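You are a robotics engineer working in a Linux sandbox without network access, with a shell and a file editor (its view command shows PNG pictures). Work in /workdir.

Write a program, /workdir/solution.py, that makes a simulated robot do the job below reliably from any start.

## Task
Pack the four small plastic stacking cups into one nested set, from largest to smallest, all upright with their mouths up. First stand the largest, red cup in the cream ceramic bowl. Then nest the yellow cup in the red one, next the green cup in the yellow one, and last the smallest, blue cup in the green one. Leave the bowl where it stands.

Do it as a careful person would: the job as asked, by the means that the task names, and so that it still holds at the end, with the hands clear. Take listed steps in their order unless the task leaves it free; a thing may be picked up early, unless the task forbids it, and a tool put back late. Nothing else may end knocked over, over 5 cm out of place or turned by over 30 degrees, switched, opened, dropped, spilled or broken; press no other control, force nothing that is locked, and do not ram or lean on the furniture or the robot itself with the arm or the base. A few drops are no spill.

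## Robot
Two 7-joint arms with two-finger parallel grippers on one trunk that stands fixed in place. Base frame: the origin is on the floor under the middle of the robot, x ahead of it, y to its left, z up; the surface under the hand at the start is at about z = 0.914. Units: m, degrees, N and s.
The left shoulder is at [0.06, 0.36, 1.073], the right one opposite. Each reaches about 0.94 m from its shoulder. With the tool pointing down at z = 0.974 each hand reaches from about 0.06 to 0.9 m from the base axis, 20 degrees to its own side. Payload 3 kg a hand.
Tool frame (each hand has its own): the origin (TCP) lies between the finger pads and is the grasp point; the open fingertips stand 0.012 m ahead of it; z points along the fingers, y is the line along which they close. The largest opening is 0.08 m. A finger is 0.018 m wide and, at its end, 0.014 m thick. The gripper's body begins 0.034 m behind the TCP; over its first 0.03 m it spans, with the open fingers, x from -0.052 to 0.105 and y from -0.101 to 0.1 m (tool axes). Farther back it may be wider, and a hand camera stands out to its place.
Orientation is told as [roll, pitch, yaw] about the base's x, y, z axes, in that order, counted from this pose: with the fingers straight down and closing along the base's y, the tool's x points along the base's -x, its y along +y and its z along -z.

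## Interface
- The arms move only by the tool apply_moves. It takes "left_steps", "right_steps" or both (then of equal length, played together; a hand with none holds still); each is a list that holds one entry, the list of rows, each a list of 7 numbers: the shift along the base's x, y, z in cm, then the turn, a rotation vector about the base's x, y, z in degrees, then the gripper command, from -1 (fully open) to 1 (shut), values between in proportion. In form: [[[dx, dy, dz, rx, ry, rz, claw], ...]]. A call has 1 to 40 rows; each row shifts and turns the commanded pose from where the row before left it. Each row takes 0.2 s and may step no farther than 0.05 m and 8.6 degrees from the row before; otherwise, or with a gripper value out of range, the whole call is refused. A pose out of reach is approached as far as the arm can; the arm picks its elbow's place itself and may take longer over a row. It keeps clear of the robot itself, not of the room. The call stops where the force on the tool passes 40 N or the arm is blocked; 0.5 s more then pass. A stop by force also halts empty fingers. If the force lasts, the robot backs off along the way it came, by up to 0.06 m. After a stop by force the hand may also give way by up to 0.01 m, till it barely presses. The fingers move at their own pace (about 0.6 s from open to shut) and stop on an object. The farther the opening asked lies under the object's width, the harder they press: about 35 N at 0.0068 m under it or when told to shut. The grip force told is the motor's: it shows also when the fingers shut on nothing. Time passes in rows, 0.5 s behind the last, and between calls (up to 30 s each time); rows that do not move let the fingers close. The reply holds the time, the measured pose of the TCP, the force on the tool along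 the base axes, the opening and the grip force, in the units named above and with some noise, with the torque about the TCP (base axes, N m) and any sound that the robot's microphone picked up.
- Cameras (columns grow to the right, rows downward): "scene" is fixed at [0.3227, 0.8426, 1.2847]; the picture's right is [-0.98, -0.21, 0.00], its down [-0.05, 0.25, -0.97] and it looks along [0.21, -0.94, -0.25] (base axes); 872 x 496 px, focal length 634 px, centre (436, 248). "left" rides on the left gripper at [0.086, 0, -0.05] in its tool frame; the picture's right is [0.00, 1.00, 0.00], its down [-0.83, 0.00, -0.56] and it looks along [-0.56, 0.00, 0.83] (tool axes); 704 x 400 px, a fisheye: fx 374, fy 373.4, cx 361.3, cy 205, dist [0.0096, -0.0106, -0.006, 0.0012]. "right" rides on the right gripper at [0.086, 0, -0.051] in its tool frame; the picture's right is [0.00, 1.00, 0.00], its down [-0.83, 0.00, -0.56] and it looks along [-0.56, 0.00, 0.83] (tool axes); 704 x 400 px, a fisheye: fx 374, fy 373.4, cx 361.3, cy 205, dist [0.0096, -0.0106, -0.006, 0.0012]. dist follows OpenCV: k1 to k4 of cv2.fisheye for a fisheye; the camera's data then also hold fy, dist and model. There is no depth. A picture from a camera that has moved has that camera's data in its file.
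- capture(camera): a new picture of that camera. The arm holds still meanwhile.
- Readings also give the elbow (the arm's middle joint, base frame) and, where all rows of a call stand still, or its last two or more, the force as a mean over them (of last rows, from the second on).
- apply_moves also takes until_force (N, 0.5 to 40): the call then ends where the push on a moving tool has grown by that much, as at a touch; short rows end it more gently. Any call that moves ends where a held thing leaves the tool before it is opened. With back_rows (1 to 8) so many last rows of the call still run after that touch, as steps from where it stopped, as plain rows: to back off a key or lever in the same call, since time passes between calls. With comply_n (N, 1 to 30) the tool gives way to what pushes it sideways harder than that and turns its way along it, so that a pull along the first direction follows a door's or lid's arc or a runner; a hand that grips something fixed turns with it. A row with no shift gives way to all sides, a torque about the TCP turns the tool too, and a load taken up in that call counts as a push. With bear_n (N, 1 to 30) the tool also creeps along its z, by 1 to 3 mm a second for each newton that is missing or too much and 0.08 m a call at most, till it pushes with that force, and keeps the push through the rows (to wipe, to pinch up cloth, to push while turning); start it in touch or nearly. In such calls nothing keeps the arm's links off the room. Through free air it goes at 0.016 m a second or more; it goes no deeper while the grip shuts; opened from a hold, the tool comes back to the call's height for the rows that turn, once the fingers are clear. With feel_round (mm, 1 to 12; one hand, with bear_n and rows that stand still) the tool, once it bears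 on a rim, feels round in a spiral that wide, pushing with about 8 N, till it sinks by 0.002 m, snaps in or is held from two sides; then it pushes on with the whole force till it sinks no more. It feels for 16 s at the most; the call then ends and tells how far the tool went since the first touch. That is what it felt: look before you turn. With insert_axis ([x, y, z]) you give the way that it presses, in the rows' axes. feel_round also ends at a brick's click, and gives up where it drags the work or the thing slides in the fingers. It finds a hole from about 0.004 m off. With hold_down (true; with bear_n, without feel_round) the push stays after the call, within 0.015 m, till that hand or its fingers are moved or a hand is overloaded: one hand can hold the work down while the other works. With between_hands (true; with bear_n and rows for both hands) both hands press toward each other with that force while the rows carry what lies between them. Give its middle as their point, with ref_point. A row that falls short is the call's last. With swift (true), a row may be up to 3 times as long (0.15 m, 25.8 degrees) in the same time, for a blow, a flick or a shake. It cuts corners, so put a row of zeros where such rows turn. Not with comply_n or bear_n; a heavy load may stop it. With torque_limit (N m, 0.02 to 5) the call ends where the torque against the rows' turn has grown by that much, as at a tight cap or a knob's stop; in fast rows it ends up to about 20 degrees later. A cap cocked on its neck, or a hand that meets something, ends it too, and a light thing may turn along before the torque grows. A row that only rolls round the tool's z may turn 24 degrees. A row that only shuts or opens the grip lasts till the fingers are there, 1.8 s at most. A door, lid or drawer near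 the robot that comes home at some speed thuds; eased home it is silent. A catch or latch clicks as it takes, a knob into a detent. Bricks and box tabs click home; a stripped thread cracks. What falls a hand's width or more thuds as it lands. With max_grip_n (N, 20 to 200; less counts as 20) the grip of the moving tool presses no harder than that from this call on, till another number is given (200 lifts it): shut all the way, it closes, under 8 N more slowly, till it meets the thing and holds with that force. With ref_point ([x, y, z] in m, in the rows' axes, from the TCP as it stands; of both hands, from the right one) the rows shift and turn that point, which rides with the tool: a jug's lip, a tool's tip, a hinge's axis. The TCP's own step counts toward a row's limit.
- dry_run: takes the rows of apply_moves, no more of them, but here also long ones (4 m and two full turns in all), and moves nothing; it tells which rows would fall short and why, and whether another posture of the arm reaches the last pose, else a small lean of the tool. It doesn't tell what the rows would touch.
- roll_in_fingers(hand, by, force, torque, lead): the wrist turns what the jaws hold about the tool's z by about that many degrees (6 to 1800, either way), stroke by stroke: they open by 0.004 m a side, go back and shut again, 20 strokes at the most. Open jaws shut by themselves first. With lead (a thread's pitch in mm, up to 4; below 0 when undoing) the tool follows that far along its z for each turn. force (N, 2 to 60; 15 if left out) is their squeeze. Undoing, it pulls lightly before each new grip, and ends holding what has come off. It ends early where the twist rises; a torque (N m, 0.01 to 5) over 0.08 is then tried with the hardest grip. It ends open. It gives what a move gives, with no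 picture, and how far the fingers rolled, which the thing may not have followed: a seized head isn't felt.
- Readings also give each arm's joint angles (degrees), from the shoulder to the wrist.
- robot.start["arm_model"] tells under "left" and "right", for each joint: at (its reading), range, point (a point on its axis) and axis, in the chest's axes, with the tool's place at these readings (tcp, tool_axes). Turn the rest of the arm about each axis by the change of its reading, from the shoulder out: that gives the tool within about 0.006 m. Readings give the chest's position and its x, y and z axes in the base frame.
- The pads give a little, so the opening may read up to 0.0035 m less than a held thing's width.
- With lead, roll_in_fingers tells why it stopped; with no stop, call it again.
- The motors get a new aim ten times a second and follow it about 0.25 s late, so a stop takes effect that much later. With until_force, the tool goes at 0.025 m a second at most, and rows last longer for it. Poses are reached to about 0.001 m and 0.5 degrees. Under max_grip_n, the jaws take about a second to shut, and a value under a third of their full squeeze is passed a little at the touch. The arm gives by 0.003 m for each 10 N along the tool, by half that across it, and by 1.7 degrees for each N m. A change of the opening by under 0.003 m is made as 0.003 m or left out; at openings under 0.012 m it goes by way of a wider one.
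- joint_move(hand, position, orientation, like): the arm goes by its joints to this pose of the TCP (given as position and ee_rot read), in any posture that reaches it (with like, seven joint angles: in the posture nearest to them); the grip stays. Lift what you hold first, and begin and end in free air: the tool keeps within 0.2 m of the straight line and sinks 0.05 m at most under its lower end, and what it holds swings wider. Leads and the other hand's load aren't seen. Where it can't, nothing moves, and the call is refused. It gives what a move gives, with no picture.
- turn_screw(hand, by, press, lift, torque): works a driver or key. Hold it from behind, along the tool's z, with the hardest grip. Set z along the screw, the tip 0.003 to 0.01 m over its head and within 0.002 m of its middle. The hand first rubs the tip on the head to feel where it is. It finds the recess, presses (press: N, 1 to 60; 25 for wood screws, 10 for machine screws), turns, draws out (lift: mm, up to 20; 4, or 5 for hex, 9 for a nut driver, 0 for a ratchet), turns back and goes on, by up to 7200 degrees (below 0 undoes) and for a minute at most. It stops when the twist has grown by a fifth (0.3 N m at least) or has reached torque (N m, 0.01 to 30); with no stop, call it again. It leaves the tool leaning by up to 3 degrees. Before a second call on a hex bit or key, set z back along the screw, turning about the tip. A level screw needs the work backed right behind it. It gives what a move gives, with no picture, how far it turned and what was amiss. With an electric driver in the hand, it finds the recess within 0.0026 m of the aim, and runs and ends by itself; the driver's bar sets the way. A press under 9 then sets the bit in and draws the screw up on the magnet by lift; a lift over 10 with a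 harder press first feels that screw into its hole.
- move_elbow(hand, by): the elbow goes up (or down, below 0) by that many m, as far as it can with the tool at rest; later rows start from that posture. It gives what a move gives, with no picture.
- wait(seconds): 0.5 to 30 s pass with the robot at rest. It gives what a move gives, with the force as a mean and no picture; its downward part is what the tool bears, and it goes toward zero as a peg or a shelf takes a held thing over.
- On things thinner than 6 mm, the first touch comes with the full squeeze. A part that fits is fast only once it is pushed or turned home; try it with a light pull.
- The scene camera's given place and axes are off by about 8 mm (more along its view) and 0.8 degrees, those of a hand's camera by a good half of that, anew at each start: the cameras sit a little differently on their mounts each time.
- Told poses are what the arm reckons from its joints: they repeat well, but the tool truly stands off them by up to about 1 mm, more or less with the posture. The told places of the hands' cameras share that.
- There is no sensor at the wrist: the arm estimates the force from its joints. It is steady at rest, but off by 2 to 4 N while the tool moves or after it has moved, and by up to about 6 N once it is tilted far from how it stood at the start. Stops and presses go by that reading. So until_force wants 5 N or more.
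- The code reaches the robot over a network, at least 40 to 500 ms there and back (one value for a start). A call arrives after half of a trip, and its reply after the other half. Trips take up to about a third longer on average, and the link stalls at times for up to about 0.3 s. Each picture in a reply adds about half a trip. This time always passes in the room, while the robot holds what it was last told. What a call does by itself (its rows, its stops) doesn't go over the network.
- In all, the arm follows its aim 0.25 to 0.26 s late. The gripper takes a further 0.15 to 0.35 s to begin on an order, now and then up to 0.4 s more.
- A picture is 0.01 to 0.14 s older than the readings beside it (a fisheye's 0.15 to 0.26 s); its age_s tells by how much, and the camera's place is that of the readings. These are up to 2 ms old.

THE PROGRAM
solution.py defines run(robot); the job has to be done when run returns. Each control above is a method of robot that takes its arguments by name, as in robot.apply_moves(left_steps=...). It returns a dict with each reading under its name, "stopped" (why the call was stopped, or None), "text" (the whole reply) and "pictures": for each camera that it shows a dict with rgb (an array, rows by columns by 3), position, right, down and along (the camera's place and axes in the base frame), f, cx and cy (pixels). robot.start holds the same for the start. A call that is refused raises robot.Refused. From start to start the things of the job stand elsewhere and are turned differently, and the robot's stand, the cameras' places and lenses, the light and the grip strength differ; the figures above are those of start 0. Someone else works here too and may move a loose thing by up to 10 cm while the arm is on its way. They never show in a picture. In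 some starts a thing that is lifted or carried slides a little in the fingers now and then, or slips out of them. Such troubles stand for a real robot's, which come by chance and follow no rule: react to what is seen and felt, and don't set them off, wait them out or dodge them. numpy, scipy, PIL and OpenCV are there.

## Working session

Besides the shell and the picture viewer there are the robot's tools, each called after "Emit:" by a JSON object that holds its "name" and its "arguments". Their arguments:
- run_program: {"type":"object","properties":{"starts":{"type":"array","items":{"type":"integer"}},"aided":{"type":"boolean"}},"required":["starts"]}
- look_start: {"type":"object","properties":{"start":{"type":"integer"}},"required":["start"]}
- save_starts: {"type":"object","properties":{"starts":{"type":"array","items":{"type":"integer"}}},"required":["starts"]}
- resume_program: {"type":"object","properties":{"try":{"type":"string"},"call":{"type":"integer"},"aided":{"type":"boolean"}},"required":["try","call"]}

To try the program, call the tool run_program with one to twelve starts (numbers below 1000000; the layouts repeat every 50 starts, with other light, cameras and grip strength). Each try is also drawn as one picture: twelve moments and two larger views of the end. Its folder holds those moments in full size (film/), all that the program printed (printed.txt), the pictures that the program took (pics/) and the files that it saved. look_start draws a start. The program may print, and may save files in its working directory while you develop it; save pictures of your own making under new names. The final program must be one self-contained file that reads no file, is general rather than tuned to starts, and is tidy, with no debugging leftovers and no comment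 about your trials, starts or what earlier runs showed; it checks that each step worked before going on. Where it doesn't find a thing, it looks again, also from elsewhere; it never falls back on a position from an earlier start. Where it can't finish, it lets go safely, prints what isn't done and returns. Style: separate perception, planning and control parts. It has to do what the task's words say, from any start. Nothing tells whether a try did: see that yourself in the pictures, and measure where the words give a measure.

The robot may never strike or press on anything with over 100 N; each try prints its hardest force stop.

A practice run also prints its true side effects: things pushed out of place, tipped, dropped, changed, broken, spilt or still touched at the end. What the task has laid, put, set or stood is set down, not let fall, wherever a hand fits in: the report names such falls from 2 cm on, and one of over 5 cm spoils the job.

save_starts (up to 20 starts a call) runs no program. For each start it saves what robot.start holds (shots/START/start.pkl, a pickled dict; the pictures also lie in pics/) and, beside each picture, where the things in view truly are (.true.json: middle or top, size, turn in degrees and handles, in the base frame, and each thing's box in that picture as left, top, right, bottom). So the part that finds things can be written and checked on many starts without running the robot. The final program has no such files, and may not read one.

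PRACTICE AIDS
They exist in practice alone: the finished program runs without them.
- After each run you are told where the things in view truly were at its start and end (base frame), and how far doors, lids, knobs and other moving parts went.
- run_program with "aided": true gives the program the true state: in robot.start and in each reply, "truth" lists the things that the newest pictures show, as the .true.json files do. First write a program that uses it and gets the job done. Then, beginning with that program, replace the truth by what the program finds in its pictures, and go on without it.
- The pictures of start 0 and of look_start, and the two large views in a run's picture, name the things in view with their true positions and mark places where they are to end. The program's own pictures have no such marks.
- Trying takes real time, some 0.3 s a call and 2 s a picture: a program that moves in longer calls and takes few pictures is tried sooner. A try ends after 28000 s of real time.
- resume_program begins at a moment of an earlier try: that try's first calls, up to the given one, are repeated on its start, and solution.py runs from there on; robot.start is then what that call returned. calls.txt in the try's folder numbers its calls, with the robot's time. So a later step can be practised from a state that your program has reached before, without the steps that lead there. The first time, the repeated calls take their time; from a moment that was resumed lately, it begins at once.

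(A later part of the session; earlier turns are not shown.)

View /workdir/v/c1.png

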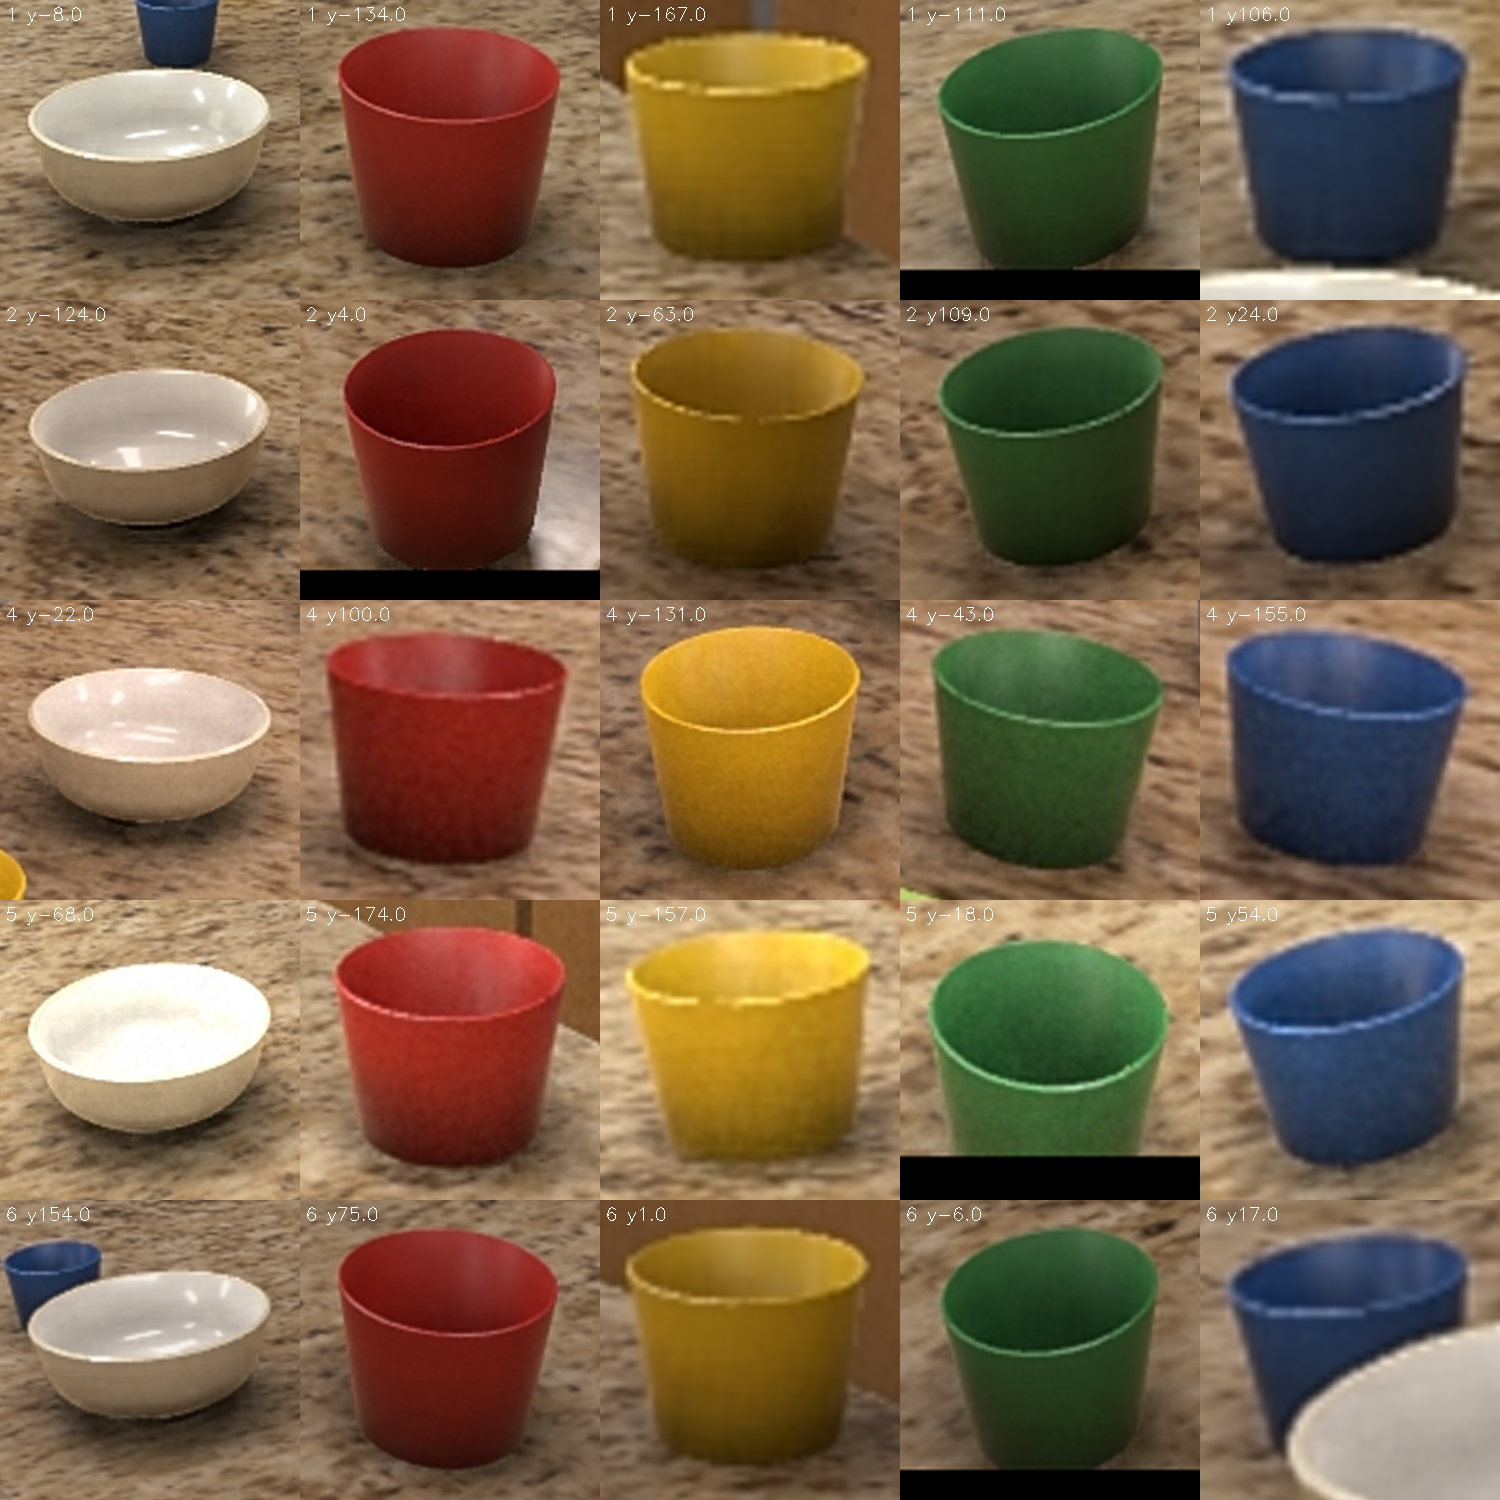

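```bash
cd /workdir; cat > solution.py <<'E'
import numpy as np, json
from scipy.spatial.transform import Rotation as Rot
def run(robot):
    S={'r':robot.start}
    print(robot.start.keys(), [m for m in dir(robot) if not m.startswith('_')])
    T={}
    for t in robot.start['truth'] if isinstance(robot.start['truth'],list) else robot.start['truth']['things']:
        print(t)
        if t['name']=='stacking cup': T[{0.09:'red',0.078:'yellow',0.066:'green',0.054:'blue'}[t['size'][0]]]=t
    def show(tag,r,h='left'):
        print(tag,'t',r['time_s'],r[h+'_position'],r[h+'_ee_rot'],'F',r[h+'_ft_force'],'w',r[h+'_grip_width'],'gf',r[h+'_grip_force'],r['stopped'],list(r.get('pictures',{})))
    def claw(w): return 1-2*w/0.08
    def go(p,w,h='left',step=0.03,extra=0,**k):
        d=np.array(p)-np.array(S['r'][h+'_position']); n=max(1,int(np.ceil(np.linalg.norm(d)/step)))
        rows=[[*(d/n*100),0,0,0,claw(w)]]*n+[[0,0,0,0,0,0,claw(w)]]*extra
        S['r']=robot.apply_moves(**{h+'_steps':[[list(map(float,x)) for x in rows]]},**k); show('go %.4f'%w,S['r'],h); return S['r']
    c=T['green']['centre']; top=0.964
    r=go([c[0],c[1],top+0.06],0.0); print(r['text']); print(r.keys())
    robot.capture(camera='left'); robot.capture(camera='scene')
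    for depth in [0.006,0.012,0.02,0.03]:
        p=[c[0],c[1],top-depth+0.012]
        print('depth',depth)
        go(p,0.012,step=0.015)
        for w in np.arange(0.016,0.05,0.004):
            r=go(p,w,extra=2)
            if abs(r['left_grip_force'])>12: break
        robot.capture(camera='left')
        go([p[0],p[1],p[2]+0.03],w,step=0.01)
        r=robot.capture(camera='scene'); print(r['truth'])
        robot.capture(camera='left')
        go(p,w,step=0.01)
        go(p,0.012,extra=3)
    go([c[0],c[1],top+0.1],0.08)
E
```

```text
(no output)
```

Emit:
{"name": "run_program", "arguments": {"starts": [2], "aided": true}}

```text
start 2: the program ran to its end; ended at 180 s after 68 calls; force stops 0; side effects: stack cup is still touched; picture: runs/003_start2/film.png
truly, at the start (base frame, m): stacking cup middle [0.466, 0.204, 0.948], turned 4.0 degrees; side bowl middle [0.678, 0.005, 0.94], turned -124.0 degrees; stacking cup middle [0.505, -0.151, 0.943], turned -63.0 degrees; stacking cup middle [0.685, 0.18, 0.939], turned 109.0 degrees; stacking cup middle [0.846, 0.056, 0.934], turned 24.0 degrees
truly, at the end (base frame, m): stacking cup middle [0.466, 0.204, 0.948], turned 4.0 degrees; side bowl middle [0.678, 0.005, 0.94], turned -124.0 degrees; stacking cup middle [0.505, -0.151, 0.943], turned -63.0 degrees; stacking cup middle [0.685, 0.181, 1.056], turned 108.0 degrees; stacking cup middle [0.846, 0.056, 0.934], turned 24.0 degrees; wrap top drawer middle [0.609, -0.14, 0.77], slid to 0.0 (shut 0.0, open 0.43)
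truly, parts that move: wrap top drawer slides from 0 (shut) to 430 (open) mm: 0 at the start, 0 to 0 on the way, 0 at the end; serving drawer slides from 0 (shut) to 430 (open) mm: 0 at the start, 0 to 0 on the way, 0 at the end
24 gf 0.1 None []
go 0.0120 t 127.5 [0.6847, 0.1803, 0.9545] [-0.2, 0.0, -0.1] F [0.5, -0.5, 0.3] w 0.0111 gf 0.0 None []
depth 0.03
go 0.0120 t 128.6 [0.6854, 0.1797, 0.9466] [-0.3, -0.1, -0.1] F [0.4, -0.7, 2.0] w 0.0108 gf 0.0 None []
go 0.0160 t 134.9 [0.6853, 0.1797, 0.9466] [-0.4, -0.1, -0.1] F [0.4, -0.5, 3.2] w 0.0108 gf 0.0 None []
go 0.0200 t 141.2 [0.6849, 0.1796, 0.9467] [-0.2, 0.0, -0.1] F [0.1, -0.7, 5.0] w 0.0111 gf 0.0 None []
go 0.0240 t 147.9 [0.6846, 0.1798, 0.9467] [-0.3, 0.0, -0.1] F [0.5, -1.6, 4.1] w 0.0111 gf 0.2 None []
go 0.0280 t 154.2 [0.6854, 0.1797, 0.9468] [-0.4, -0.1, -0.1] F [0.4, -1.4, 6.0] w 0.0111 gf 0.0 None []
go 0.0320 t 160.9 [0.6855, 0.1797, 0.9469] [-0.4, 0.0, -0.2] F [0.4, -1.9, 7.5] w 0.0111 gf 0.2 None []
go 0.0360 t 162.3 [0.6855, 0.1799, 0.9469] [-0.5, -0.1, -0.2] F [0.8, -3.3, 8.5] w 0.0111 gf 0.0 None []
go 0.0400 t 163.8 [0.6851, 0.1801, 0.9468] [-0.6, -0.3, -0.2] F [1.9, -2.5, 9.9] w 0.0113 gf 0.0 None []
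go 0.0440 t 170.4 [0.6845, 0.1804, 0.9468] [-0.8, -0.4, -0.1] F [1.9, -2.1, 10.3] w 0.0113 gf 0.0 None []
go 0.0480 t 171.9 [0.6847, 0.1803, 0.9469] [-0.6, -0.3, -0.2] F [-1.3, -1.3, 12.5] w 0.0113 gf 0.1 None []
go 0.0480 t 173.8 [0.6841, 0.1808, 0.9679] [-0.1, -0.1, -0.1] F [0.6, -1.1, 0.2] w 0.0113 gf 0.1 None []
[{'name': 'stacking cup', 'centre': [0.466, 0.204, 0.948], 'size': [0.09, 0.086, 0.068], 'yaw': 4.0, 'tilt': 0, 'foot_top_z': [0.914, 0.982]}, {'name': 'side bowl', 'centre': [0.678, 0.005, 0.94], 'size': [0.12, 0.117, 0.051], 'yaw': -124.0, 'tilt': 0, 'foot_top_z': [0.914, 0.965]}, {'name': 'stacking cup', 'centre': [0.505, -0.151, 0.943], 'size': [0.078, 0.074, 0.059], 'yaw': -63.0, 'tilt': 0, 'foot_top_z': [0.914, 0.973]}, {'name': 'stacking cup', 'centre': [0.684, 0.182, 0.961], 'size': [0.066, 0.063, 0.05], 'yaw': 108.0, 'tilt': 2, 'foot_top_z': [0.934, 0.987]}, {'name': 'stacking cup', 'centre': [0.846, 0.056, 0.934], 'size': [0.054, 0.051, 0.041], 'yaw': 24.0, 'tilt': 0, 'foot_top_z': [0.914, 0.955]}, {'name': 'wrap top drawer', 'centre': [0.609, -0.14, 0.77], 'handles': [[0.385, -0.14, 0.788]], 'moves': 'slides', 'axis': [-1.0, 0.0, 0.0], 'now': 0.0, 'shut_open': [0.0, 0.43]}]
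go 0.0480 t 176.4 [0.6851, 0.1802, 0.947] [-0.1, -0.1, -0.1] F [-0.2, -1.9, 2.3] w 0.0113 gf 0.0 None []
go 0.0120 t 178.0 [0.6851, 0.1802, 0.947] [-0.2, -0.1, -0.1] F [0.2, -1.9, 3.4] w 0.0113 gf 0.1 None []
go 0.0800 t 179.7 [0.6851, 0.1787, 1.0627] [-0.1, 0.2, -0.2] F [1.4, -1.3, -0.9] w 0.0113 gf 0.0 None []
```

```bash
cd /workdir; ls runs/003_start2 runs/003_start2/*/; cut -c1-700 runs/003_start2/printed.txt | grep -v "^\[{" | head -110; head -20 runs/003_start2/calls.txt
```

```text
runs/003_start2:
calls.txt
film
film.png
pics
printed.txt
solution.py

runs/003_start2/film/:
00_0s.png
01_10s.png
02_32s.png
03_41s.png
04_52s.png
05_71s.png
06_84s.png
07_103s.png
08_120s.png
09_135s.png
10_170s.png
11_180s.png

runs/003_start2/pics/:
000_left.json
000_left.png
000_right.json
000_right.png
000_scene.json
000_scene.png
002_left.json
002_left.png
003_scene.json
003_scene.png
019_left.json
019_left.png
021_scene.json
021_scene.png
022_left.json
022_left.png
042_left.json
042_left.png
044_scene.json
044_scene.png
045_left.json
045_left.png
062_left.json
062_left.png
064_scene.json
064_scene.png
065_left.json
065_left.png
082_left.json
082_left.png
084_scene.json
084_scene.png
085_left.json
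085_left.png
dict_keys(['stopped', 'text', 'time_s', 'left_position', 'left_ee_rot', 'left_ft_force', 'left_torque', 'left_grip_width', 'left_grip_force', 'left_joint angles', 'left_elbow', 'right_position', 'right_ee_rot', 'right_ft_force', 'right_torque', 'right_grip_width', 'right_grip_force', 'right_joint angles', 'right_elbow', 'chest position', 'chest axes', 'truth', 'pictures', 'arm_model']) ['Refused', 'start']
{'name': 'stacking cup', 'centre': [0.466, 0.204, 0.948], 'size': [0.09, 0.086, 0.068], 'yaw': 4.0, 'tilt': 0, 'foot_top_z': [0.914, 0.982]}
{'name': 'side bowl', 'centre': [0.678, 0.005, 0.94], 'size': [0.12, 0.117, 0.051], 'yaw': -124.0, 'tilt': 0, 'foot_top_z': [0.914, 0.965]}
{'name': 'stacking cup', 'centre': [0.505, -0.151, 0.943], 'size': [0.078, 0.074, 0.059], 'yaw': -63.0, 'tilt': 0, 'foot_top_z': [0.914, 0.973]}
{'name': 'stacking cup', 'centre': [0.685, 0.18, 0.939], 'size': [0.066, 0.063, 0.05], 'yaw': 109.0, 'tilt': 0, 'foot_top_z': [0.914, 0.964]}
{'name': 'stacking cup', 'centre': [0.846, 0.056, 0.934], 'size': [0.054, 0.051, 0.041], 'yaw': 24.0, 'tilt': 0, 'foot_top_z': [0.914, 0.955]}
go 0.0000 t 2.8 [0.6845, 0.18, 1.024] [0.0, 0.0, 0.0] F [-0.4, 0.0, 0.3] w 0.0 gf 23.9 None []
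time_s: 2.8
left_position: [0.6845, 0.18, 1.024]
left_ee_rot: [0.0, 0.0, 0.0]
left_ft_force: [-0.4, 0.0, 0.3]
left_torque: [0.1, -0.01, 0.05]
left_grip_width: 0.0
left_grip_force: 23.9
left_joint angles: [7.6, 20.2, 9.6, 98.6, -3.8, 61.5, 18.4]
left_elbow: [0.242, 0.3219, 1.3419]
right_position: [0.5284, -0.167, 1.2196]
right_ee_rot: [0.0, 0.0, 0.0]
right_ft_force: [-0.6, 0.3, -0.1]
right_torque: [-0.08, 0.01, -0.04]
right_grip_width: 0.0799
right_grip_force: 0.1
right_joint angles: [16.6, -9.9, 5.3, 107.9, 0.9, 82.0, 21.7]
right_elbow: [0.0831, -0.3448, 1.398]
left joints allow a turn about the tool's z of: [250.0, -100.0]
chest position: [-0.0001, 0.0001, 1.0729]
chest axes: [[1.0, 0.0, 0.0002], [0.0, 1.0, 0.0], [-0.0002, 0.0, 1.0]]
dict_keys(['stopped', 'text', 'time_s', 'left_position', 'left_ee_rot', 'left_ft_force', 'left_torque', 'left_grip_width', 'left_grip_force', 'left_joint angles', 'left_elbow', 'right_position', 'right_ee_rot', 'right_ft_force', 'right_torque', 'right_grip_width', 'right_grip_force', 'right_joint angles', 'right_elbow', "left joints allow a turn about the tool's z of", 'chest position', 'chest axes', 'truth', 'pictures'])
depth 0.006
go 0.0120 t 5.5 [0.6851, 0.1798, 0.9707] [0.0, -0.1, 0.0] F [-0.5, 0.1, 1.6] w 0.0119 gf 0.0 None []
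go 0.0160 t 7.0 [0.685, 0.1799, 0.9703] [0.0, -0.1, 0.0] F [-0.6, 0.1, 0.9] w 0.0159 gf 0.1 None []
go 0.0200 t 8.5 [0.6849, 0.1801, 0.9693] [0.0, -0.1, 0.0] F [-0.3, 0.1, 1.2] w 0.02 gf 0.0 None []
go 0.0240 t 9.9 [0.6849, 0.1799, 0.9701] [0.0, -0.1, 0.0] F [-0.7, -0.3, 1.2] w 0.024 gf 0.1 None []
go 0.0280 t 11.4 [0.6849, 0.1798, 0.97] [0.0, -0.1, 0.0] F [-0.6, -0.3, 1.2] w 0.0273 gf 0.0 None []
go 0.0320 t 13.3 [0.6849, 0.1799, 0.9699] [0.0, -0.1, 0.0] F [-0.6, -0.4, 0.9] w 0.0289 gf 0.1 None []
go 0.0360 t 19.5 [0.6858, 0.1803, 0.9699] [0.0, -0.1, 0.0] F [-0.2, -0.3, 0.9] w 0.0302 gf 0.0 None []
go 0.0400 t 25.8 [0.6851, 0.1799, 0.9699] [0.0, -0.1, 0.0] F [0.1, -0.3, 0.3] w 0.0321 gf 0.1 None []
go 0.0440 t 32.1 [0.6851, 0.1798, 0.9699] [0.0, -0.1, 0.0] F [0.0, -0.4, 0.5] w 0.0332 gf 0.0 None []
go 0.0480 t 38.3 [0.6844, 0.1807, 0.9708] [0.0, -0.1, 0.0] F [-0.3, -0.4, 0.3] w 0.0332 gf 0.0 None []
go 0.0480 t 40.3 [0.6849, 0.1803, 0.999] [0.0, -0.1, 0.0] F [-0.4, 0.4, 0.1] w 0.0335 gf 0.0 None []
go 0.0480 t 42.8 [0.6847, 0.1798, 0.9709] [0.0, -0.1, 0.0] F [0.1, -0.4, 0.8] w 0.0335 gf 0.0 None []
go 0.0120 t 45.3 [0.6847, 0.1797, 0.9692] [0.0, -0.1, 0.0] F [0.1, -0.5, 0.6] w 0.0124 gf 0.0 None []
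depth 0.012
go 0.0120 t 46.4 [0.6854, 0.1796, 0.9644] [0.0, -0.1, 0.0] F [0.1, -1.0, 0.3] w 0.0124 gf 0.0 None []
go 0.0160 t 47.8 [0.6855, 0.1804, 0.9642] [0.0, -0.1, 0.0] F [0.2, -1.2, 0.1] w 0.0165 gf 0.1 None []
go 0.0200 t 49.2 [0.6849, 0.1803, 0.964] [0.0, -0.1, 0.0] F [0.3, -1.0, 0.0] w 0.0205 gf 0.1 None []
go 0.0240 t 50.7 [0.6849, 0.1803, 0.9639] [0.0, -0.1, 0.0] F [0.3, -1.1, -0.1] w 0.0243 gf 0.1 None []
go 0.0280 t 52.1 [0.6852, 0.1793, 0.9639] [0.0, -0.1, 0.0] F [0.2, -1.2, 0.1] w 0.0262 gf 0.0 None []
go 0.0320 t 58.4 [0.6846, 0.1802, 0.9639] [0.0, -0.1, 0.0] F [0.4, -1.5, 0.0] w 0.0278 gf 0.1 None []
go 0.0360 t 64.8 [0.6846, 0.1802, 0.9638] [0.0, -0.1, 0.0] F [0.3, -1.5, -0.1] w 0.0294 gf 0.0 None []
go 0.0400 t 71.1 [0.6849, 0.1799, 0.9642] [0.0, -0.1, 0.0] F [0.0, -1.5, -0.1] w 0.0313 gf 0.1 None []
go 0.0440 t 77.4 [0.6849, 0.1798, 0.9641] [0.0, -0.1, 0.0] F [0.0, -1.5, 0.0] w 0.0316 gf 0.2 None []
go 0.0480 t 83.7 [0.686, 0.1803, 0.9639] [-0.1, -0.1, 0.0] F [-0.3, -1.3, 0.2] w 0.0316 gf 0.0 None []
go 0.0480 t 85.9 [0.6841, 0.1795, 0.9938] [-0.1, -0.1, 0.0] F [-0.5, -0.2, -1.1] w 0.0316 gf 0.0 None []
go 0.0480 t 88.4 [0.6847, 0.1801, 0.9642] [-0.1, -0.1, 0.0] F [-0.7, -0.7, 1.7] w 0.0319 gf 0.1 None []
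go 0.0120 t 89.9 [0.6855, 0.1804, 0.9641] [0.0, -0.1, 0.0] F [-0.3, -0.4, 1.8] w 0.0119 gf 0.1 stopped in row 3 (left hand): the held thing left the tool; the commanded pose is now the measured one []
depth 0.02
go 0.0120 t 91.0 [0.6847, 0.18, 0.9565] [0.0, 0.0, 0.0] F [0.5, -0.6, 2.0] w 0.0119 gf 0.1 None []
go 0.0160 t 92.6 [0.6856, 0.1803, 0.9554] [0.0, -0.1, 0.0] F [0.5, -0.5, 1.3] w 0.0159 gf 0.2 None []
go 0.0200 t 94.5 [0.6847, 0.1798, 0.9556] [0.0, -0.1, 0.0] F [0.5, -0.6, 1.4] w 0.02 gf 0.1 None []
go 0.0240 t 96.3 [0.6846, 0.1799, 0.9566] [0.0, -0.1, 0.0] F [0.3, -0.7, 1.3] w 0.0227 gf 0.2 None []
go 0.0280 t 102.6 [0.6858, 0.1803, 0.9567] [0.0, 0.0, 0.0] F [0.1, -1.0, 3.7] w 0.0235 gf 0.0 None []
go 0.0320 t 104.0 [0.6851, 0.1803, 0.957] [0.1, 0.0, 0.0] F [0.6, -0.2, 3.9] w 0.0238 gf 0.1 None []
go 0.0360 t 105.5 [0.685, 0.1802, 0.957] [0.2, 0.0, 0.0] F [1.4, -0.2, 7.0] w 0.0238 gf 0.0 None []
go 0.0400 t 107.0 [0.6851, 0.18, 0.9569] [0.2, 0.2, -0.1] F [-0.2, 1.7, 8.9] w 0.0238 gf 0.0 None []
go 0.0440 t 113.7 [0.685, 0.1799, 0.9569] [0.2, 0.2, -0.1] F [0.8, 0.1, 8.5] w 0.0238 gf 0.0 None []
go 0.0480 t 120.4 [0.6851, 0.1799, 0.957] [0.0, 0.1, 0.0] F [-1.0, -0.3, 10.2] w 0.024 gf 0.1 None []
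go 0.0480 t 122.4 [0.6844, 0.1799, 0.9808] [-0.3, 0.1, -0.1] F [1.1, -1.4, 0.0] w 0.024 gf 0.1 None []
go 0.0480 t 125.0 [0.6852, 0.1797, 0.9569] [-0.2, 0.0, -0.1] F [1.0, -0.8, 3.6] w 0.024 gf 0.1 None []
go 0.0120 t 127.5 [0.6847, 0.1803, 0.9545] [-0.2, 0.0, -0.1] F [0.5, -0.5, 0.3] w 0.0111 gf 0.0 None []
depth 0.03
go 0.0120 t 128.6 [0.6854, 0.1797, 0.9466] [-0.3, -0.1, -0.1] F [0.4, -0.7, 2.0] w 0.0108 gf 0.0 None []
go 0.0160 t 134.9 [0.6853, 0.1797, 0.9466] [-0.4, -0.1, -0.1] F [0.4, -0.5, 3.2] w 0.0108 gf 0.0 None []
go 0.0200 t 141.2 [0.6849, 0.1796, 0.9467] [-0.2, 0.0, -0.1] F [0.1, -0.7, 5.0] w 0.0111 gf 0.0 None []
go 0.0240 t 147.9 [0.6846, 0.1798, 0.9467] [-0.3, 0.0, -0.1] F [0.5, -1.6, 4.1] w 0.0111 gf 0.2 None []
go 0.0280 t 154.2 [0.6854, 0.1797, 0.9468] [-0.4, -0.1, -0.1] F [0.4, -1.4, 6.0] w 0.0111 gf 0.0 None []
go 0.0320 t 160.9 [0.6855, 0.1797, 0.9469] [-0.4, 0.0, -0.2] F [0.4, -1.9, 7.5] w 0.0111 gf 0.2 None []
go 0.0360 t 162.3 [0.6855, 0.1799, 0.9469] [-0.5, -0.1, -0.2] F [0.8, -3.3, 8.5] w 0.0111 gf 0.0 None []
go 0.0400 t 163.8 [0.6851, 0.1801, 0.9468] [-0.6, -0.3, -0.2] F [1.9, -2.5, 9.9] w 0.0113 gf 0.0 None []
go 0.0440 t 170.4 [0.6845, 0.1804, 0.9468] [-0.8, -0.4, -0.1] F [1.9, -2.1, 10.3] w 0.0113 gf 0.0 None []
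go 0.0480 t 171.9 [0.6847, 0.1803, 0.9469] [-0.6, -0.3, -0.2] F [-1.3, -1.3, 12.5] w 0.0113 gf 0.1 None []
go 0.0480 t 173.8 [0.6841, 0.1808, 0.9679] [-0.1, -0.1, -0.1] F [0.6, -1.1, 0.2] w 0.0113 gf 0.1 None []
go 0.0480 t 176.4 [0.6851, 0.1802, 0.947] [-0.1, -0.1, -0.1] F [-0.2, -1.9, 2.3] w 0.0113 gf 0.0 None []
go 0.0120 t 178.0 [0.6851, 0.1802, 0.947] [-0.2, -0.1, -0.1] F [0.2, -1.9, 3.4] w 0.0113 gf 0.1 None []
go 0.0800 t 179.7 [0.6851, 0.1787, 1.0627] [-0.1, 0.2, -0.2] F [1.4, -1.3, -0.9] w 0.0113 gf 0.0 None []
1 2.8 s apply_moves
2 3.1 s capture
3 3.7 s capture
4 5.5 s apply_moves
5 7.0 s apply_moves
6 8.5 s apply_moves
7 9.9 s apply_moves
8 11.4 s apply_moves
9 13.3 s apply_moves
10 19.5 s apply_moves
11 25.8 s apply_moves
12 32.1 s apply_moves
13 38.3 s apply_moves
14 38.7 s capture
15 40.3 s apply_moves
16 40.7 s capture
17 41.2 s capture
18 42.8 s apply_moves
19 45.3 s apply_moves
20 46.4 s apply_moves
```

View /workdir/runs/003_start2/film.png

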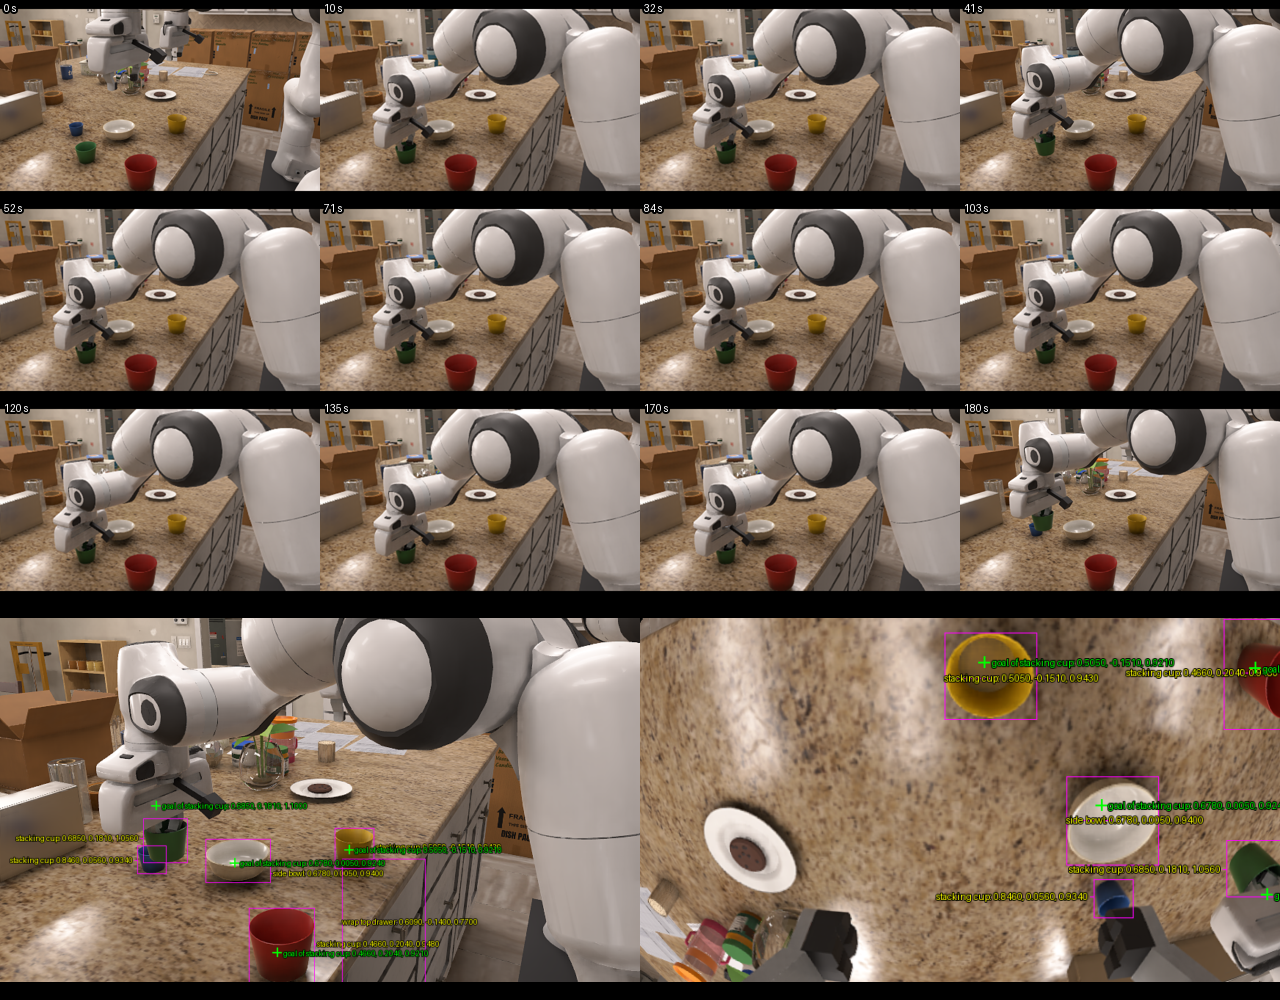

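```bash
cd /workdir; grep "^\[{" runs/003_start2/printed.txt | python3 -c "
import sys
for l in sys.stdin:
    print([t for t in eval(l) if t.get('size',[0])[0]==0.066])"
python3 -c "
import cv2,numpy as np
d='runs/003_start2/pics/'
a=[cv2.imread(d+f+'_left.png') for f in ['002','022','045','065']]
top=np.vstack([np.hstack(a[:2]),np.hstack(a[2:])])
b=[cv2.resize(cv2.imread(d+f+'_scene.png')[130:310,160:336],None,fx=2,fy=2,interpolation=cv2.INTER_CUBIC) for f in ['003','021','044','064']]
cv2.imwrite('v/a.png',np.vstack([top,np.hstack(b)]))"
```

```text
[{'name': 'stacking cup', 'centre': [0.685, 0.18, 0.968], 'size': [0.066, 0.063, 0.05], 'yaw': 109.0, 'tilt': 0, 'foot_top_z': [0.943, 0.993]}]
[{'name': 'stacking cup', 'centre': [0.684, 0.18, 0.969], 'size': [0.066, 0.063, 0.05], 'yaw': 108.0, 'tilt': 0, 'foot_top_z': [0.944, 0.994]}]
[{'name': 'stacking cup', 'centre': [0.685, 0.18, 0.963], 'size': [0.066, 0.063, 0.05], 'yaw': 107.0, 'tilt': 0, 'foot_top_z': [0.938, 0.988]}]
[{'name': 'stacking cup', 'centre': [0.684, 0.182, 0.961], 'size': [0.066, 0.063, 0.05], 'yaw': 108.0, 'tilt': 2, 'foot_top_z': [0.934, 0.987]}]
```

View /workdir/v/a.png

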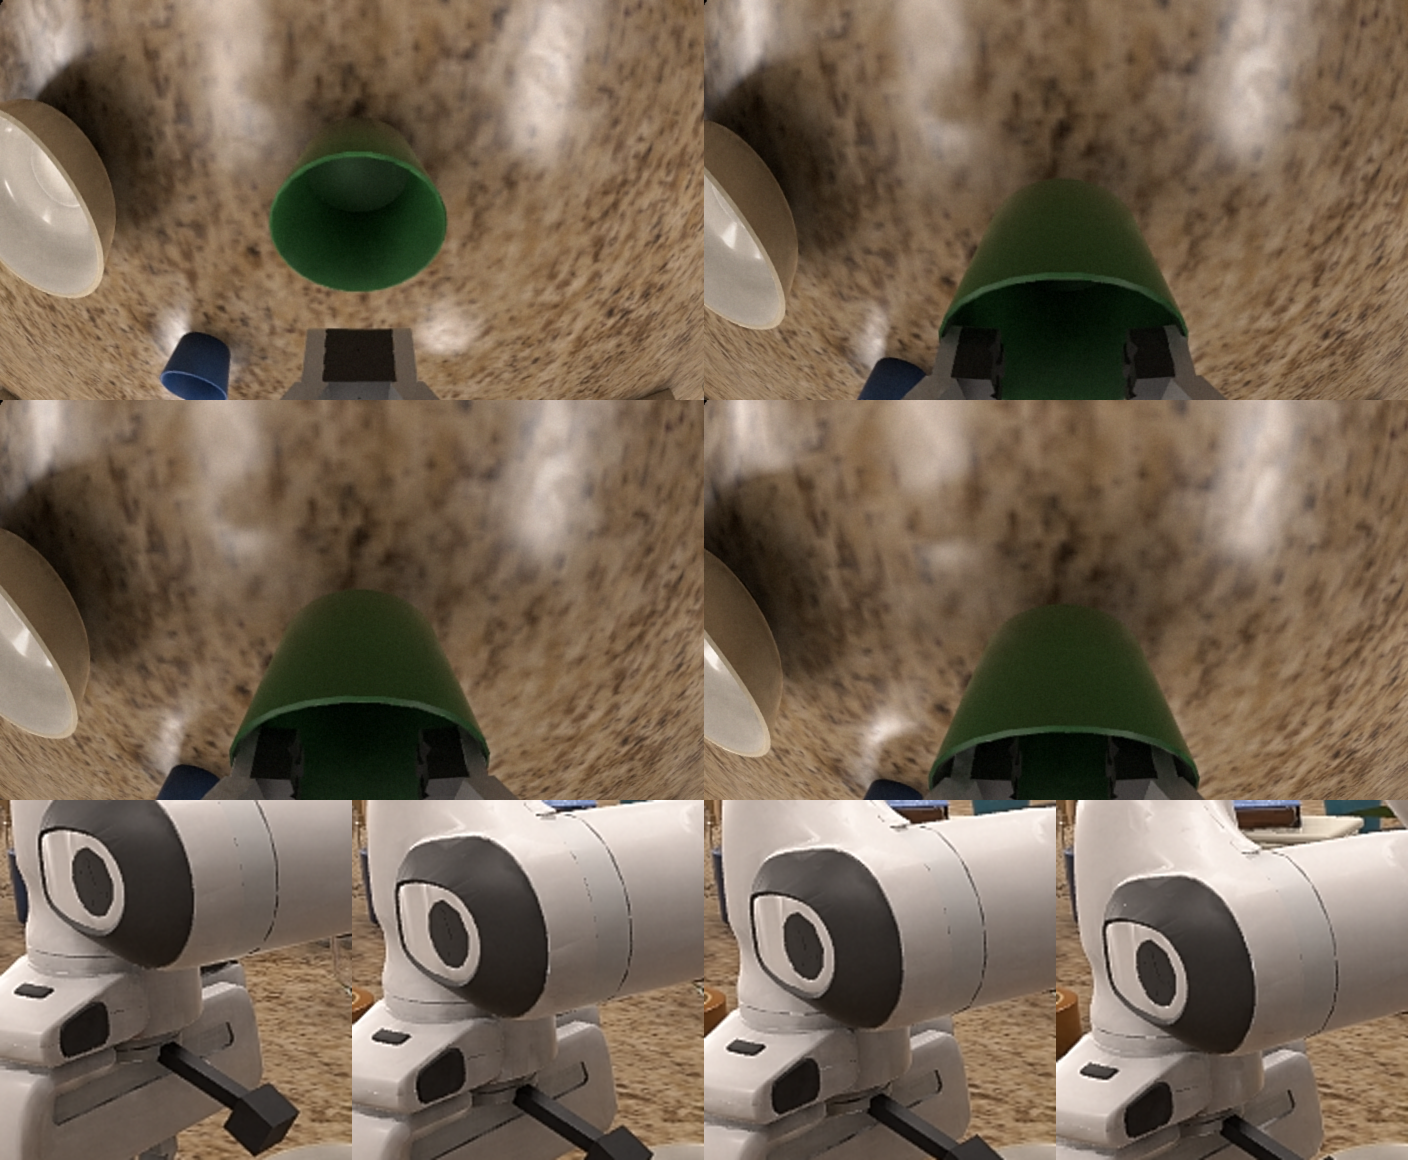

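```bash
cd /workdir; python3 - <<'E'
import pickle,numpy as np
from scipy.spatial.transform import Rotation as Rot
R0=np.diag([-1.,1,-1])
for n in range(0,40,4):
    s=pickle.load(open(f'shots/{n}/start.pkl','rb'))
    for h in ['left','right']:
        R=Rot.from_euler('xyz',s[h+'_ee_rot'],degrees=True).as_matrix()@R0
        p=s['pictures'][h]
        print(n,h,np.round(R.T@(p['position']-s[h+'_position']),4),np.round(R.T@p['along'],3),np.round(R.T@p['right'],3),p['f'],p['fy'],p['cx'],p['cy'],p['dist'])
s=pickle.load(open(f'shots/6/start.pkl','rb')); print(s['pictures']['scene'])
E
cat > solution.py <<'E'
import numpy as np, json
from scipy.spatial.transform import Rotation as Rot
R0=np.diag([-1.,1,-1])
def run(robot):
    S={'r':robot.start}
    def pose(h):
        r=S['r']; return np.array(r[h+'_position']),Rot.from_euler('xyz',r[h+'_ee_rot'],degrees=True).as_matrix()@R0
    def show(tag,r,h='left'):
        print(tag,'t',r['time_s'],r[h+'_position'],r[h+'_ee_rot'],'F',r[h+'_ft_force'],'w',r[h+'_grip_width'],r[h+'_joint angles'],r['stopped'])
    def claw(w): return 1-2*w/0.08
    def rows(h,p,R,w,step=0.04,rv=None):
        p0,Rc=pose(h); d=np.array(p)-p0
        if rv is None: rv=Rot.from_matrix(R@Rc.T).as_rotvec(degrees=True)
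        rv=np.array(rv,float)
        n=max(1,int(np.ceil(np.linalg.norm(d)/step)),int(np.ceil(np.linalg.norm(rv)/8)))
        return [[float(x) for x in (*(d/n*100),*(rv/n),claw(w))]]*n
    def go(h,p,R,w,rv=None,**k):
        S['r']=robot.apply_moves(**{h+'_steps':[rows(h,p,R,w,rv=rv)]},**k); show('go',S['r'],h); return S['r']
    def RR(yaw,tilt=0): return Rot.from_euler('z',yaw,degrees=True).as_matrix()@Rot.from_euler('y',tilt,degrees=True).as_matrix()@R0
    sc=robot.start['pictures']['scene']
    p=sc['position']+0.42*sc['along']; p[2]=sc['position'][2]-0.06
    a=np.degrees(np.arctan2(sc['along'][1],sc['along'][0]))
    print(p,a)
    go('left',p,RR(a+90),0.03); robot.capture(camera='scene'); robot.capture(camera='left')
    go('left',p,RR(a+180),0.03); robot.capture(camera='scene')
    go('left',p,RR(a+180),0.08); robot.capture(camera='scene')
    go('left',[0.6,0.3,1.1],RR(0),0.0)
    # reach, camera near side
    def dry(h,p,R):
        r=robot.dry_run(**{h+'_steps':[rows(h,p,R,0.0)]}); return r
    r=dry('left',[0.9,0.36,0.96],RR(0)); print(r)
    r=dry('left',[0.8,0.36,0.96],RR(0)); print(r)
    for sgn in (1,-1):
        r=robot.dry_run(left_steps=[[[0,0,0,0,0,sgn*180.0,1]]]); print(sgn,r['text'])
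    go('left',[0.6,0.3,1.1],None,0.0,rv=[0,0,-180])
    for tilt in (0,10,20,30,40):
        go('left',[0.7,0.30,1.05],RR(180,tilt),0.0)
        for x in np.arange(0.82,1.0,0.01):
            r=dry('left',[x,0.36,0.965],RR(180,tilt))
            print(tilt,round(x-0.06,3),r['text'][:200])
E
```

```text
0 left [ 0.087   0.     -0.0508] [-0.562  0.003  0.827] [ 0.001  1.    -0.002] 374.0 373.4 361.3 205.0 [ 0.0096 -0.0106 -0.006   0.0012]
0 right [ 0.0848 -0.0009 -0.0504] [-0.562  0.002  0.827] [-0.     1.    -0.002] 374.0 373.4 361.3 205.0 [ 0.0096 -0.0106 -0.006   0.0012]
4 left [ 0.0868 -0.0005 -0.0511] [-0.562  0.001  0.827] [ 0.     1.    -0.001] 374.0 373.4 361.3 205.0 [ 0.0096 -0.0106 -0.006   0.0012]
4 right [ 0.0848  0.0005 -0.0501] [-0.563  0.     0.827] [-0.  1. -0.] 374.0 373.4 361.3 205.0 [ 0.0096 -0.0106 -0.006   0.0012]
8 left [ 0.0853  0.0001 -0.0509] [-0.562  0.     0.828] [-0.  1. -0.] 374.0 373.4 361.3 205.0 [ 0.0096 -0.0106 -0.006   0.0012]
8 right [ 0.0879  0.0008 -0.0503] [-0.561 -0.001  0.828] [-0.001  1.     0.   ] 374.0 373.4 361.3 205.0 [ 0.0096 -0.0106 -0.006   0.0012]
12 left [ 0.0864 -0.0004 -0.0507] [-0.562 -0.     0.827] [0.002 1.    0.001] 374.0 373.4 361.3 205.0 [ 0.0096 -0.0106 -0.006   0.0012]
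12 right [ 0.0852 -0.0002 -0.0502] [-0.562  0.     0.827] [0.001 1.    0.001] 374.0 373.4 361.3 205.0 [ 0.0096 -0.0106 -0.006   0.0012]
16 left [ 0.0866  0.0002 -0.0507] [-0.563  0.001  0.827] [ 0.     1.    -0.001] 374.0 373.4 361.3 205.0 [ 0.0096 -0.0106 -0.006   0.0012]
16 right [ 0.0856 -0.0011 -0.0502] [-0.562  0.     0.827] [-0.     1.    -0.001] 374.0 373.4 361.3 205.0 [ 0.0096 -0.0106 -0.006   0.0012]
20 left [ 0.0854  0.0002 -0.0508] [-0.564  0.001  0.826] [ 0.001  1.    -0.001] 374.0 373.4 361.3 205.0 [ 0.0096 -0.0106 -0.006   0.0012]
20 right [ 0.0874 -0.0002 -0.0505] [-0.564  0.001  0.826] [ 0.     1.    -0.001] 374.0 373.4 361.3 205.0 [ 0.0096 -0.0106 -0.006   0.0012]
24 left [ 0.0857 -0.0004 -0.0506] [-0.562  0.002  0.827] [ 0.     1.    -0.002] 374.0 373.4 361.3 205.0 [ 0.0096 -0.0106 -0.006   0.0012]
24 right [ 0.0866  0.0007 -0.0503] [-0.562  0.002  0.827] [ 0.001  1.    -0.002] 374.0 373.4 361.3 205.0 [ 0.0096 -0.0106 -0.006   0.0012]
28 left [ 0.0855  0.0008 -0.0506] [-0.561  0.     0.828] [-0.001  1.    -0.   ] 374.0 373.4 361.3 205.0 [ 0.0096 -0.0106 -0.006   0.0012]
28 right [ 0.0877 -0.0009 -0.0503] [-0.56  -0.     0.828] [-0.001  1.    -0.   ] 374.0 373.4 361.3 205.0 [ 0.0096 -0.0106 -0.006   0.0012]
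32 left [ 0.0859 -0.0006 -0.0508] [-0.563  0.     0.826] [-0.  1. -0.] 374.0 373.4 361.3 205.0 [ 0.0096 -0.0106 -0.006   0.0012]
32 right [ 0.086   0.0012 -0.0502] [-0.563  0.     0.827] [-0.001  1.    -0.001] 374.0 373.4 361.3 205.0 [ 0.0096 -0.0106 -0.006   0.0012]
36 left [ 0.0859 -0.0008 -0.0508] [-0.562 -0.     0.827] [-0.001  1.    -0.   ] 374.0 373.4 361.3 205.0 [ 0.0096 -0.0106 -0.006   0.0012]
36 right [ 0.0864  0.0015 -0.0503] [-0.562 -0.     0.827] [-0.001  1.    -0.   ] 374.0 373.4 361.3 205.0 [ 0.0096 -0.0106 -0.006   0.0012]
{'position': array([1.1518, 0.5699, 1.3021]), 'right': array([-0.7659,  0.643 ,  0.    ]), 'down': array([ 0.1906,  0.227 , -0.9551]), 'along': array([-0.6141, -0.7315, -0.2964]), 'f': 610.7, 'cx': 436.0, 'cy': 248.0, 'age_s': 0.13, 'rgb': array([[[199, 189, 182],
        [197, 185, 179],
        [197, 185, 179],
        ...,
        [140, 129, 124],
        [139, 128, 122],
        [139, 128, 121]],

       [[198, 187, 181],
        [198, 186, 180],
        [198, 186, 181],
        ...,
        [138, 127, 121],
        [138, 128, 121],
        [138, 126, 120]],

       [[197, 185, 180],
        [198, 185, 179],
        [198, 186, 180],
        ...,
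        [137, 126, 120],
        [136, 126, 119],
        [135, 124, 117]],

       ...,

       [[242, 239, 235],
        [242, 240, 235],
        [241, 239, 234],
        ...,
        [138, 111,  84],
        [136, 109,  82],
        [135, 107,  81]],

       [[241, 239, 235],
        [242, 239, 235],
        [242, 239, 234],
        ...,
        [143, 116,  89],
        [146, 119,  92],
        [147, 121,  94]],

       [[242, 239, 235],
        [243, 239, 236],
        [241, 238, 234],
        ...,
        [140, 113,  87],
        [140, 114,  87],
        [144, 118,  91]]], shape=(496, 872, 3), dtype=uint8)}
```

Emit:
{"name": "run_program", "arguments": {"starts": [6], "aided": true}}

```text
start 6: the program ran to its end; ended at 25 s after 113 calls; force stops 0; side effects: none; picture: runs/004_start6/film.png
truly, at the start (base frame, m): stacking cup middle [0.72, 0.176, 0.948], turned 75.0 degrees; side bowl middle [0.814, -0.215, 0.94], turned 154.0 degrees; stacking cup middle [0.55, -0.227, 0.943], turned 1.0 degrees; stacking cup middle [0.925, 0.129, 0.939], turned -6.0 degrees; stacking cup middle [0.81, -0.353, 0.934], turned 17.0 degrees
truly, at the end (base frame, m): stacking cup middle [0.72, 0.176, 0.948], turned 75.0 degrees; side bowl middle [0.814, -0.215, 0.94], turned 154.0 degrees; stacking cup middle [0.55, -0.227, 0.943], turned 1.0 degrees; stacking cup middle [0.925, 0.129, 0.939], turned -6.0 degrees; stacking cup middle [0.81, -0.353, 0.934], turned 17.0 degrees; serving drawer middle [0.707, 0.36, 0.768], slid to 0.0 (shut 0.0, open 0.43)
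truly, parts that move: serving drawer slides from 0 (shut) to 430 (open) mm: 0 at the start, 0 to 0 on the way, 0 at the end
ches the last pose from here)
20 0.93 left hand would fall short: row 7, 8 (row 7: the arm is stretched; short by 0.027 m and 0.0 degrees; no clear posture reaches the last pose from here)
20 0.94 left hand would fall short: row 7, 8 (row 7: the arm is stretched; short by 0.037 m and 0.0 degrees; no clear posture reaches the last pose from here)
go t 20.7 [0.6996, 0.3007, 1.0496] [-0.2, 29.9, -179.8] F [1.6, 0.3, -0.4] w 0.0 [9.0, 7.0, -3.9, 124.2, -7.6, 19.2, -167.9] None
30 0.76 every row is in reach
30 0.77 every row is in reach
30 0.78 every row is in reach
30 0.79 every row is in reach
30 0.8 every row is in reach
30 0.81 every row is in reach
30 0.82 every row is in reach
30 0.83 every row is in reach
30 0.84 every row is in reach
30 0.85 every row is in reach
30 0.86 every row is in reach
30 0.87 every row is in reach
30 0.88 every row is in reach
30 0.89 every row is in reach
30 0.9 every row is in reach
30 0.91 left hand would fall short: row 8 (row 8: the arm is stretched; short by 0.013 m and 0.0 degrees; no clear posture reaches the last pose from here)
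30 0.92 left hand would fall short: row 8 (row 8: the arm is stretched; short by 0.024 m and 0.0 degrees; no clear posture reaches the last pose from here)
30 0.93 left hand would fall short: row 8 (row 8: the arm is stretched; short by 0.035 m and 0.0 degrees; no clear posture reaches the last pose from here)
30 0.94 left hand would fall short: row 7, 8 (row 7: the arm is stretched; short by 0.005 m and 0.0 degrees; no clear posture reaches the last pose from here)
go t 23.1 [0.7003, 0.2998, 1.05] [0.1, 39.7, -180.0] F [1.7, 0.2, -0.3] w 0.0 [11.2, 7.1, -7.8, 129.1, -17.7, 4.5, -159.0] None
40 0.76 every row is in reach
40 0.77 every row is in reach
40 0.78 every row is in reach
40 0.79 every row is in reach
40 0.8 every row is in reach
40 0.81 every row is in reach
40 0.82 every row is in reach
40 0.83 every row is in reach
40 0.84 every row is in reach
40 0.85 every row is in reach
40 0.86 every row is in reach
40 0.87 every row is in reach
40 0.88 every row is in reach
40 0.89 every row is in reach
40 0.9 every row is in reach
40 0.91 every row is in reach
40 0.92 every row is in reach
40 0.93 left hand would fall short: row 8 (row 8: the arm is stretched; short by 0.01 m and 0.0 degrees; no clear posture reaches the last pose from here)
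40 0.94 left hand would fall short: row 8 (row 8: the arm is stretched; short by 0.021 m and 0.0 degrees; no clear posture reaches the last pose from here)
```

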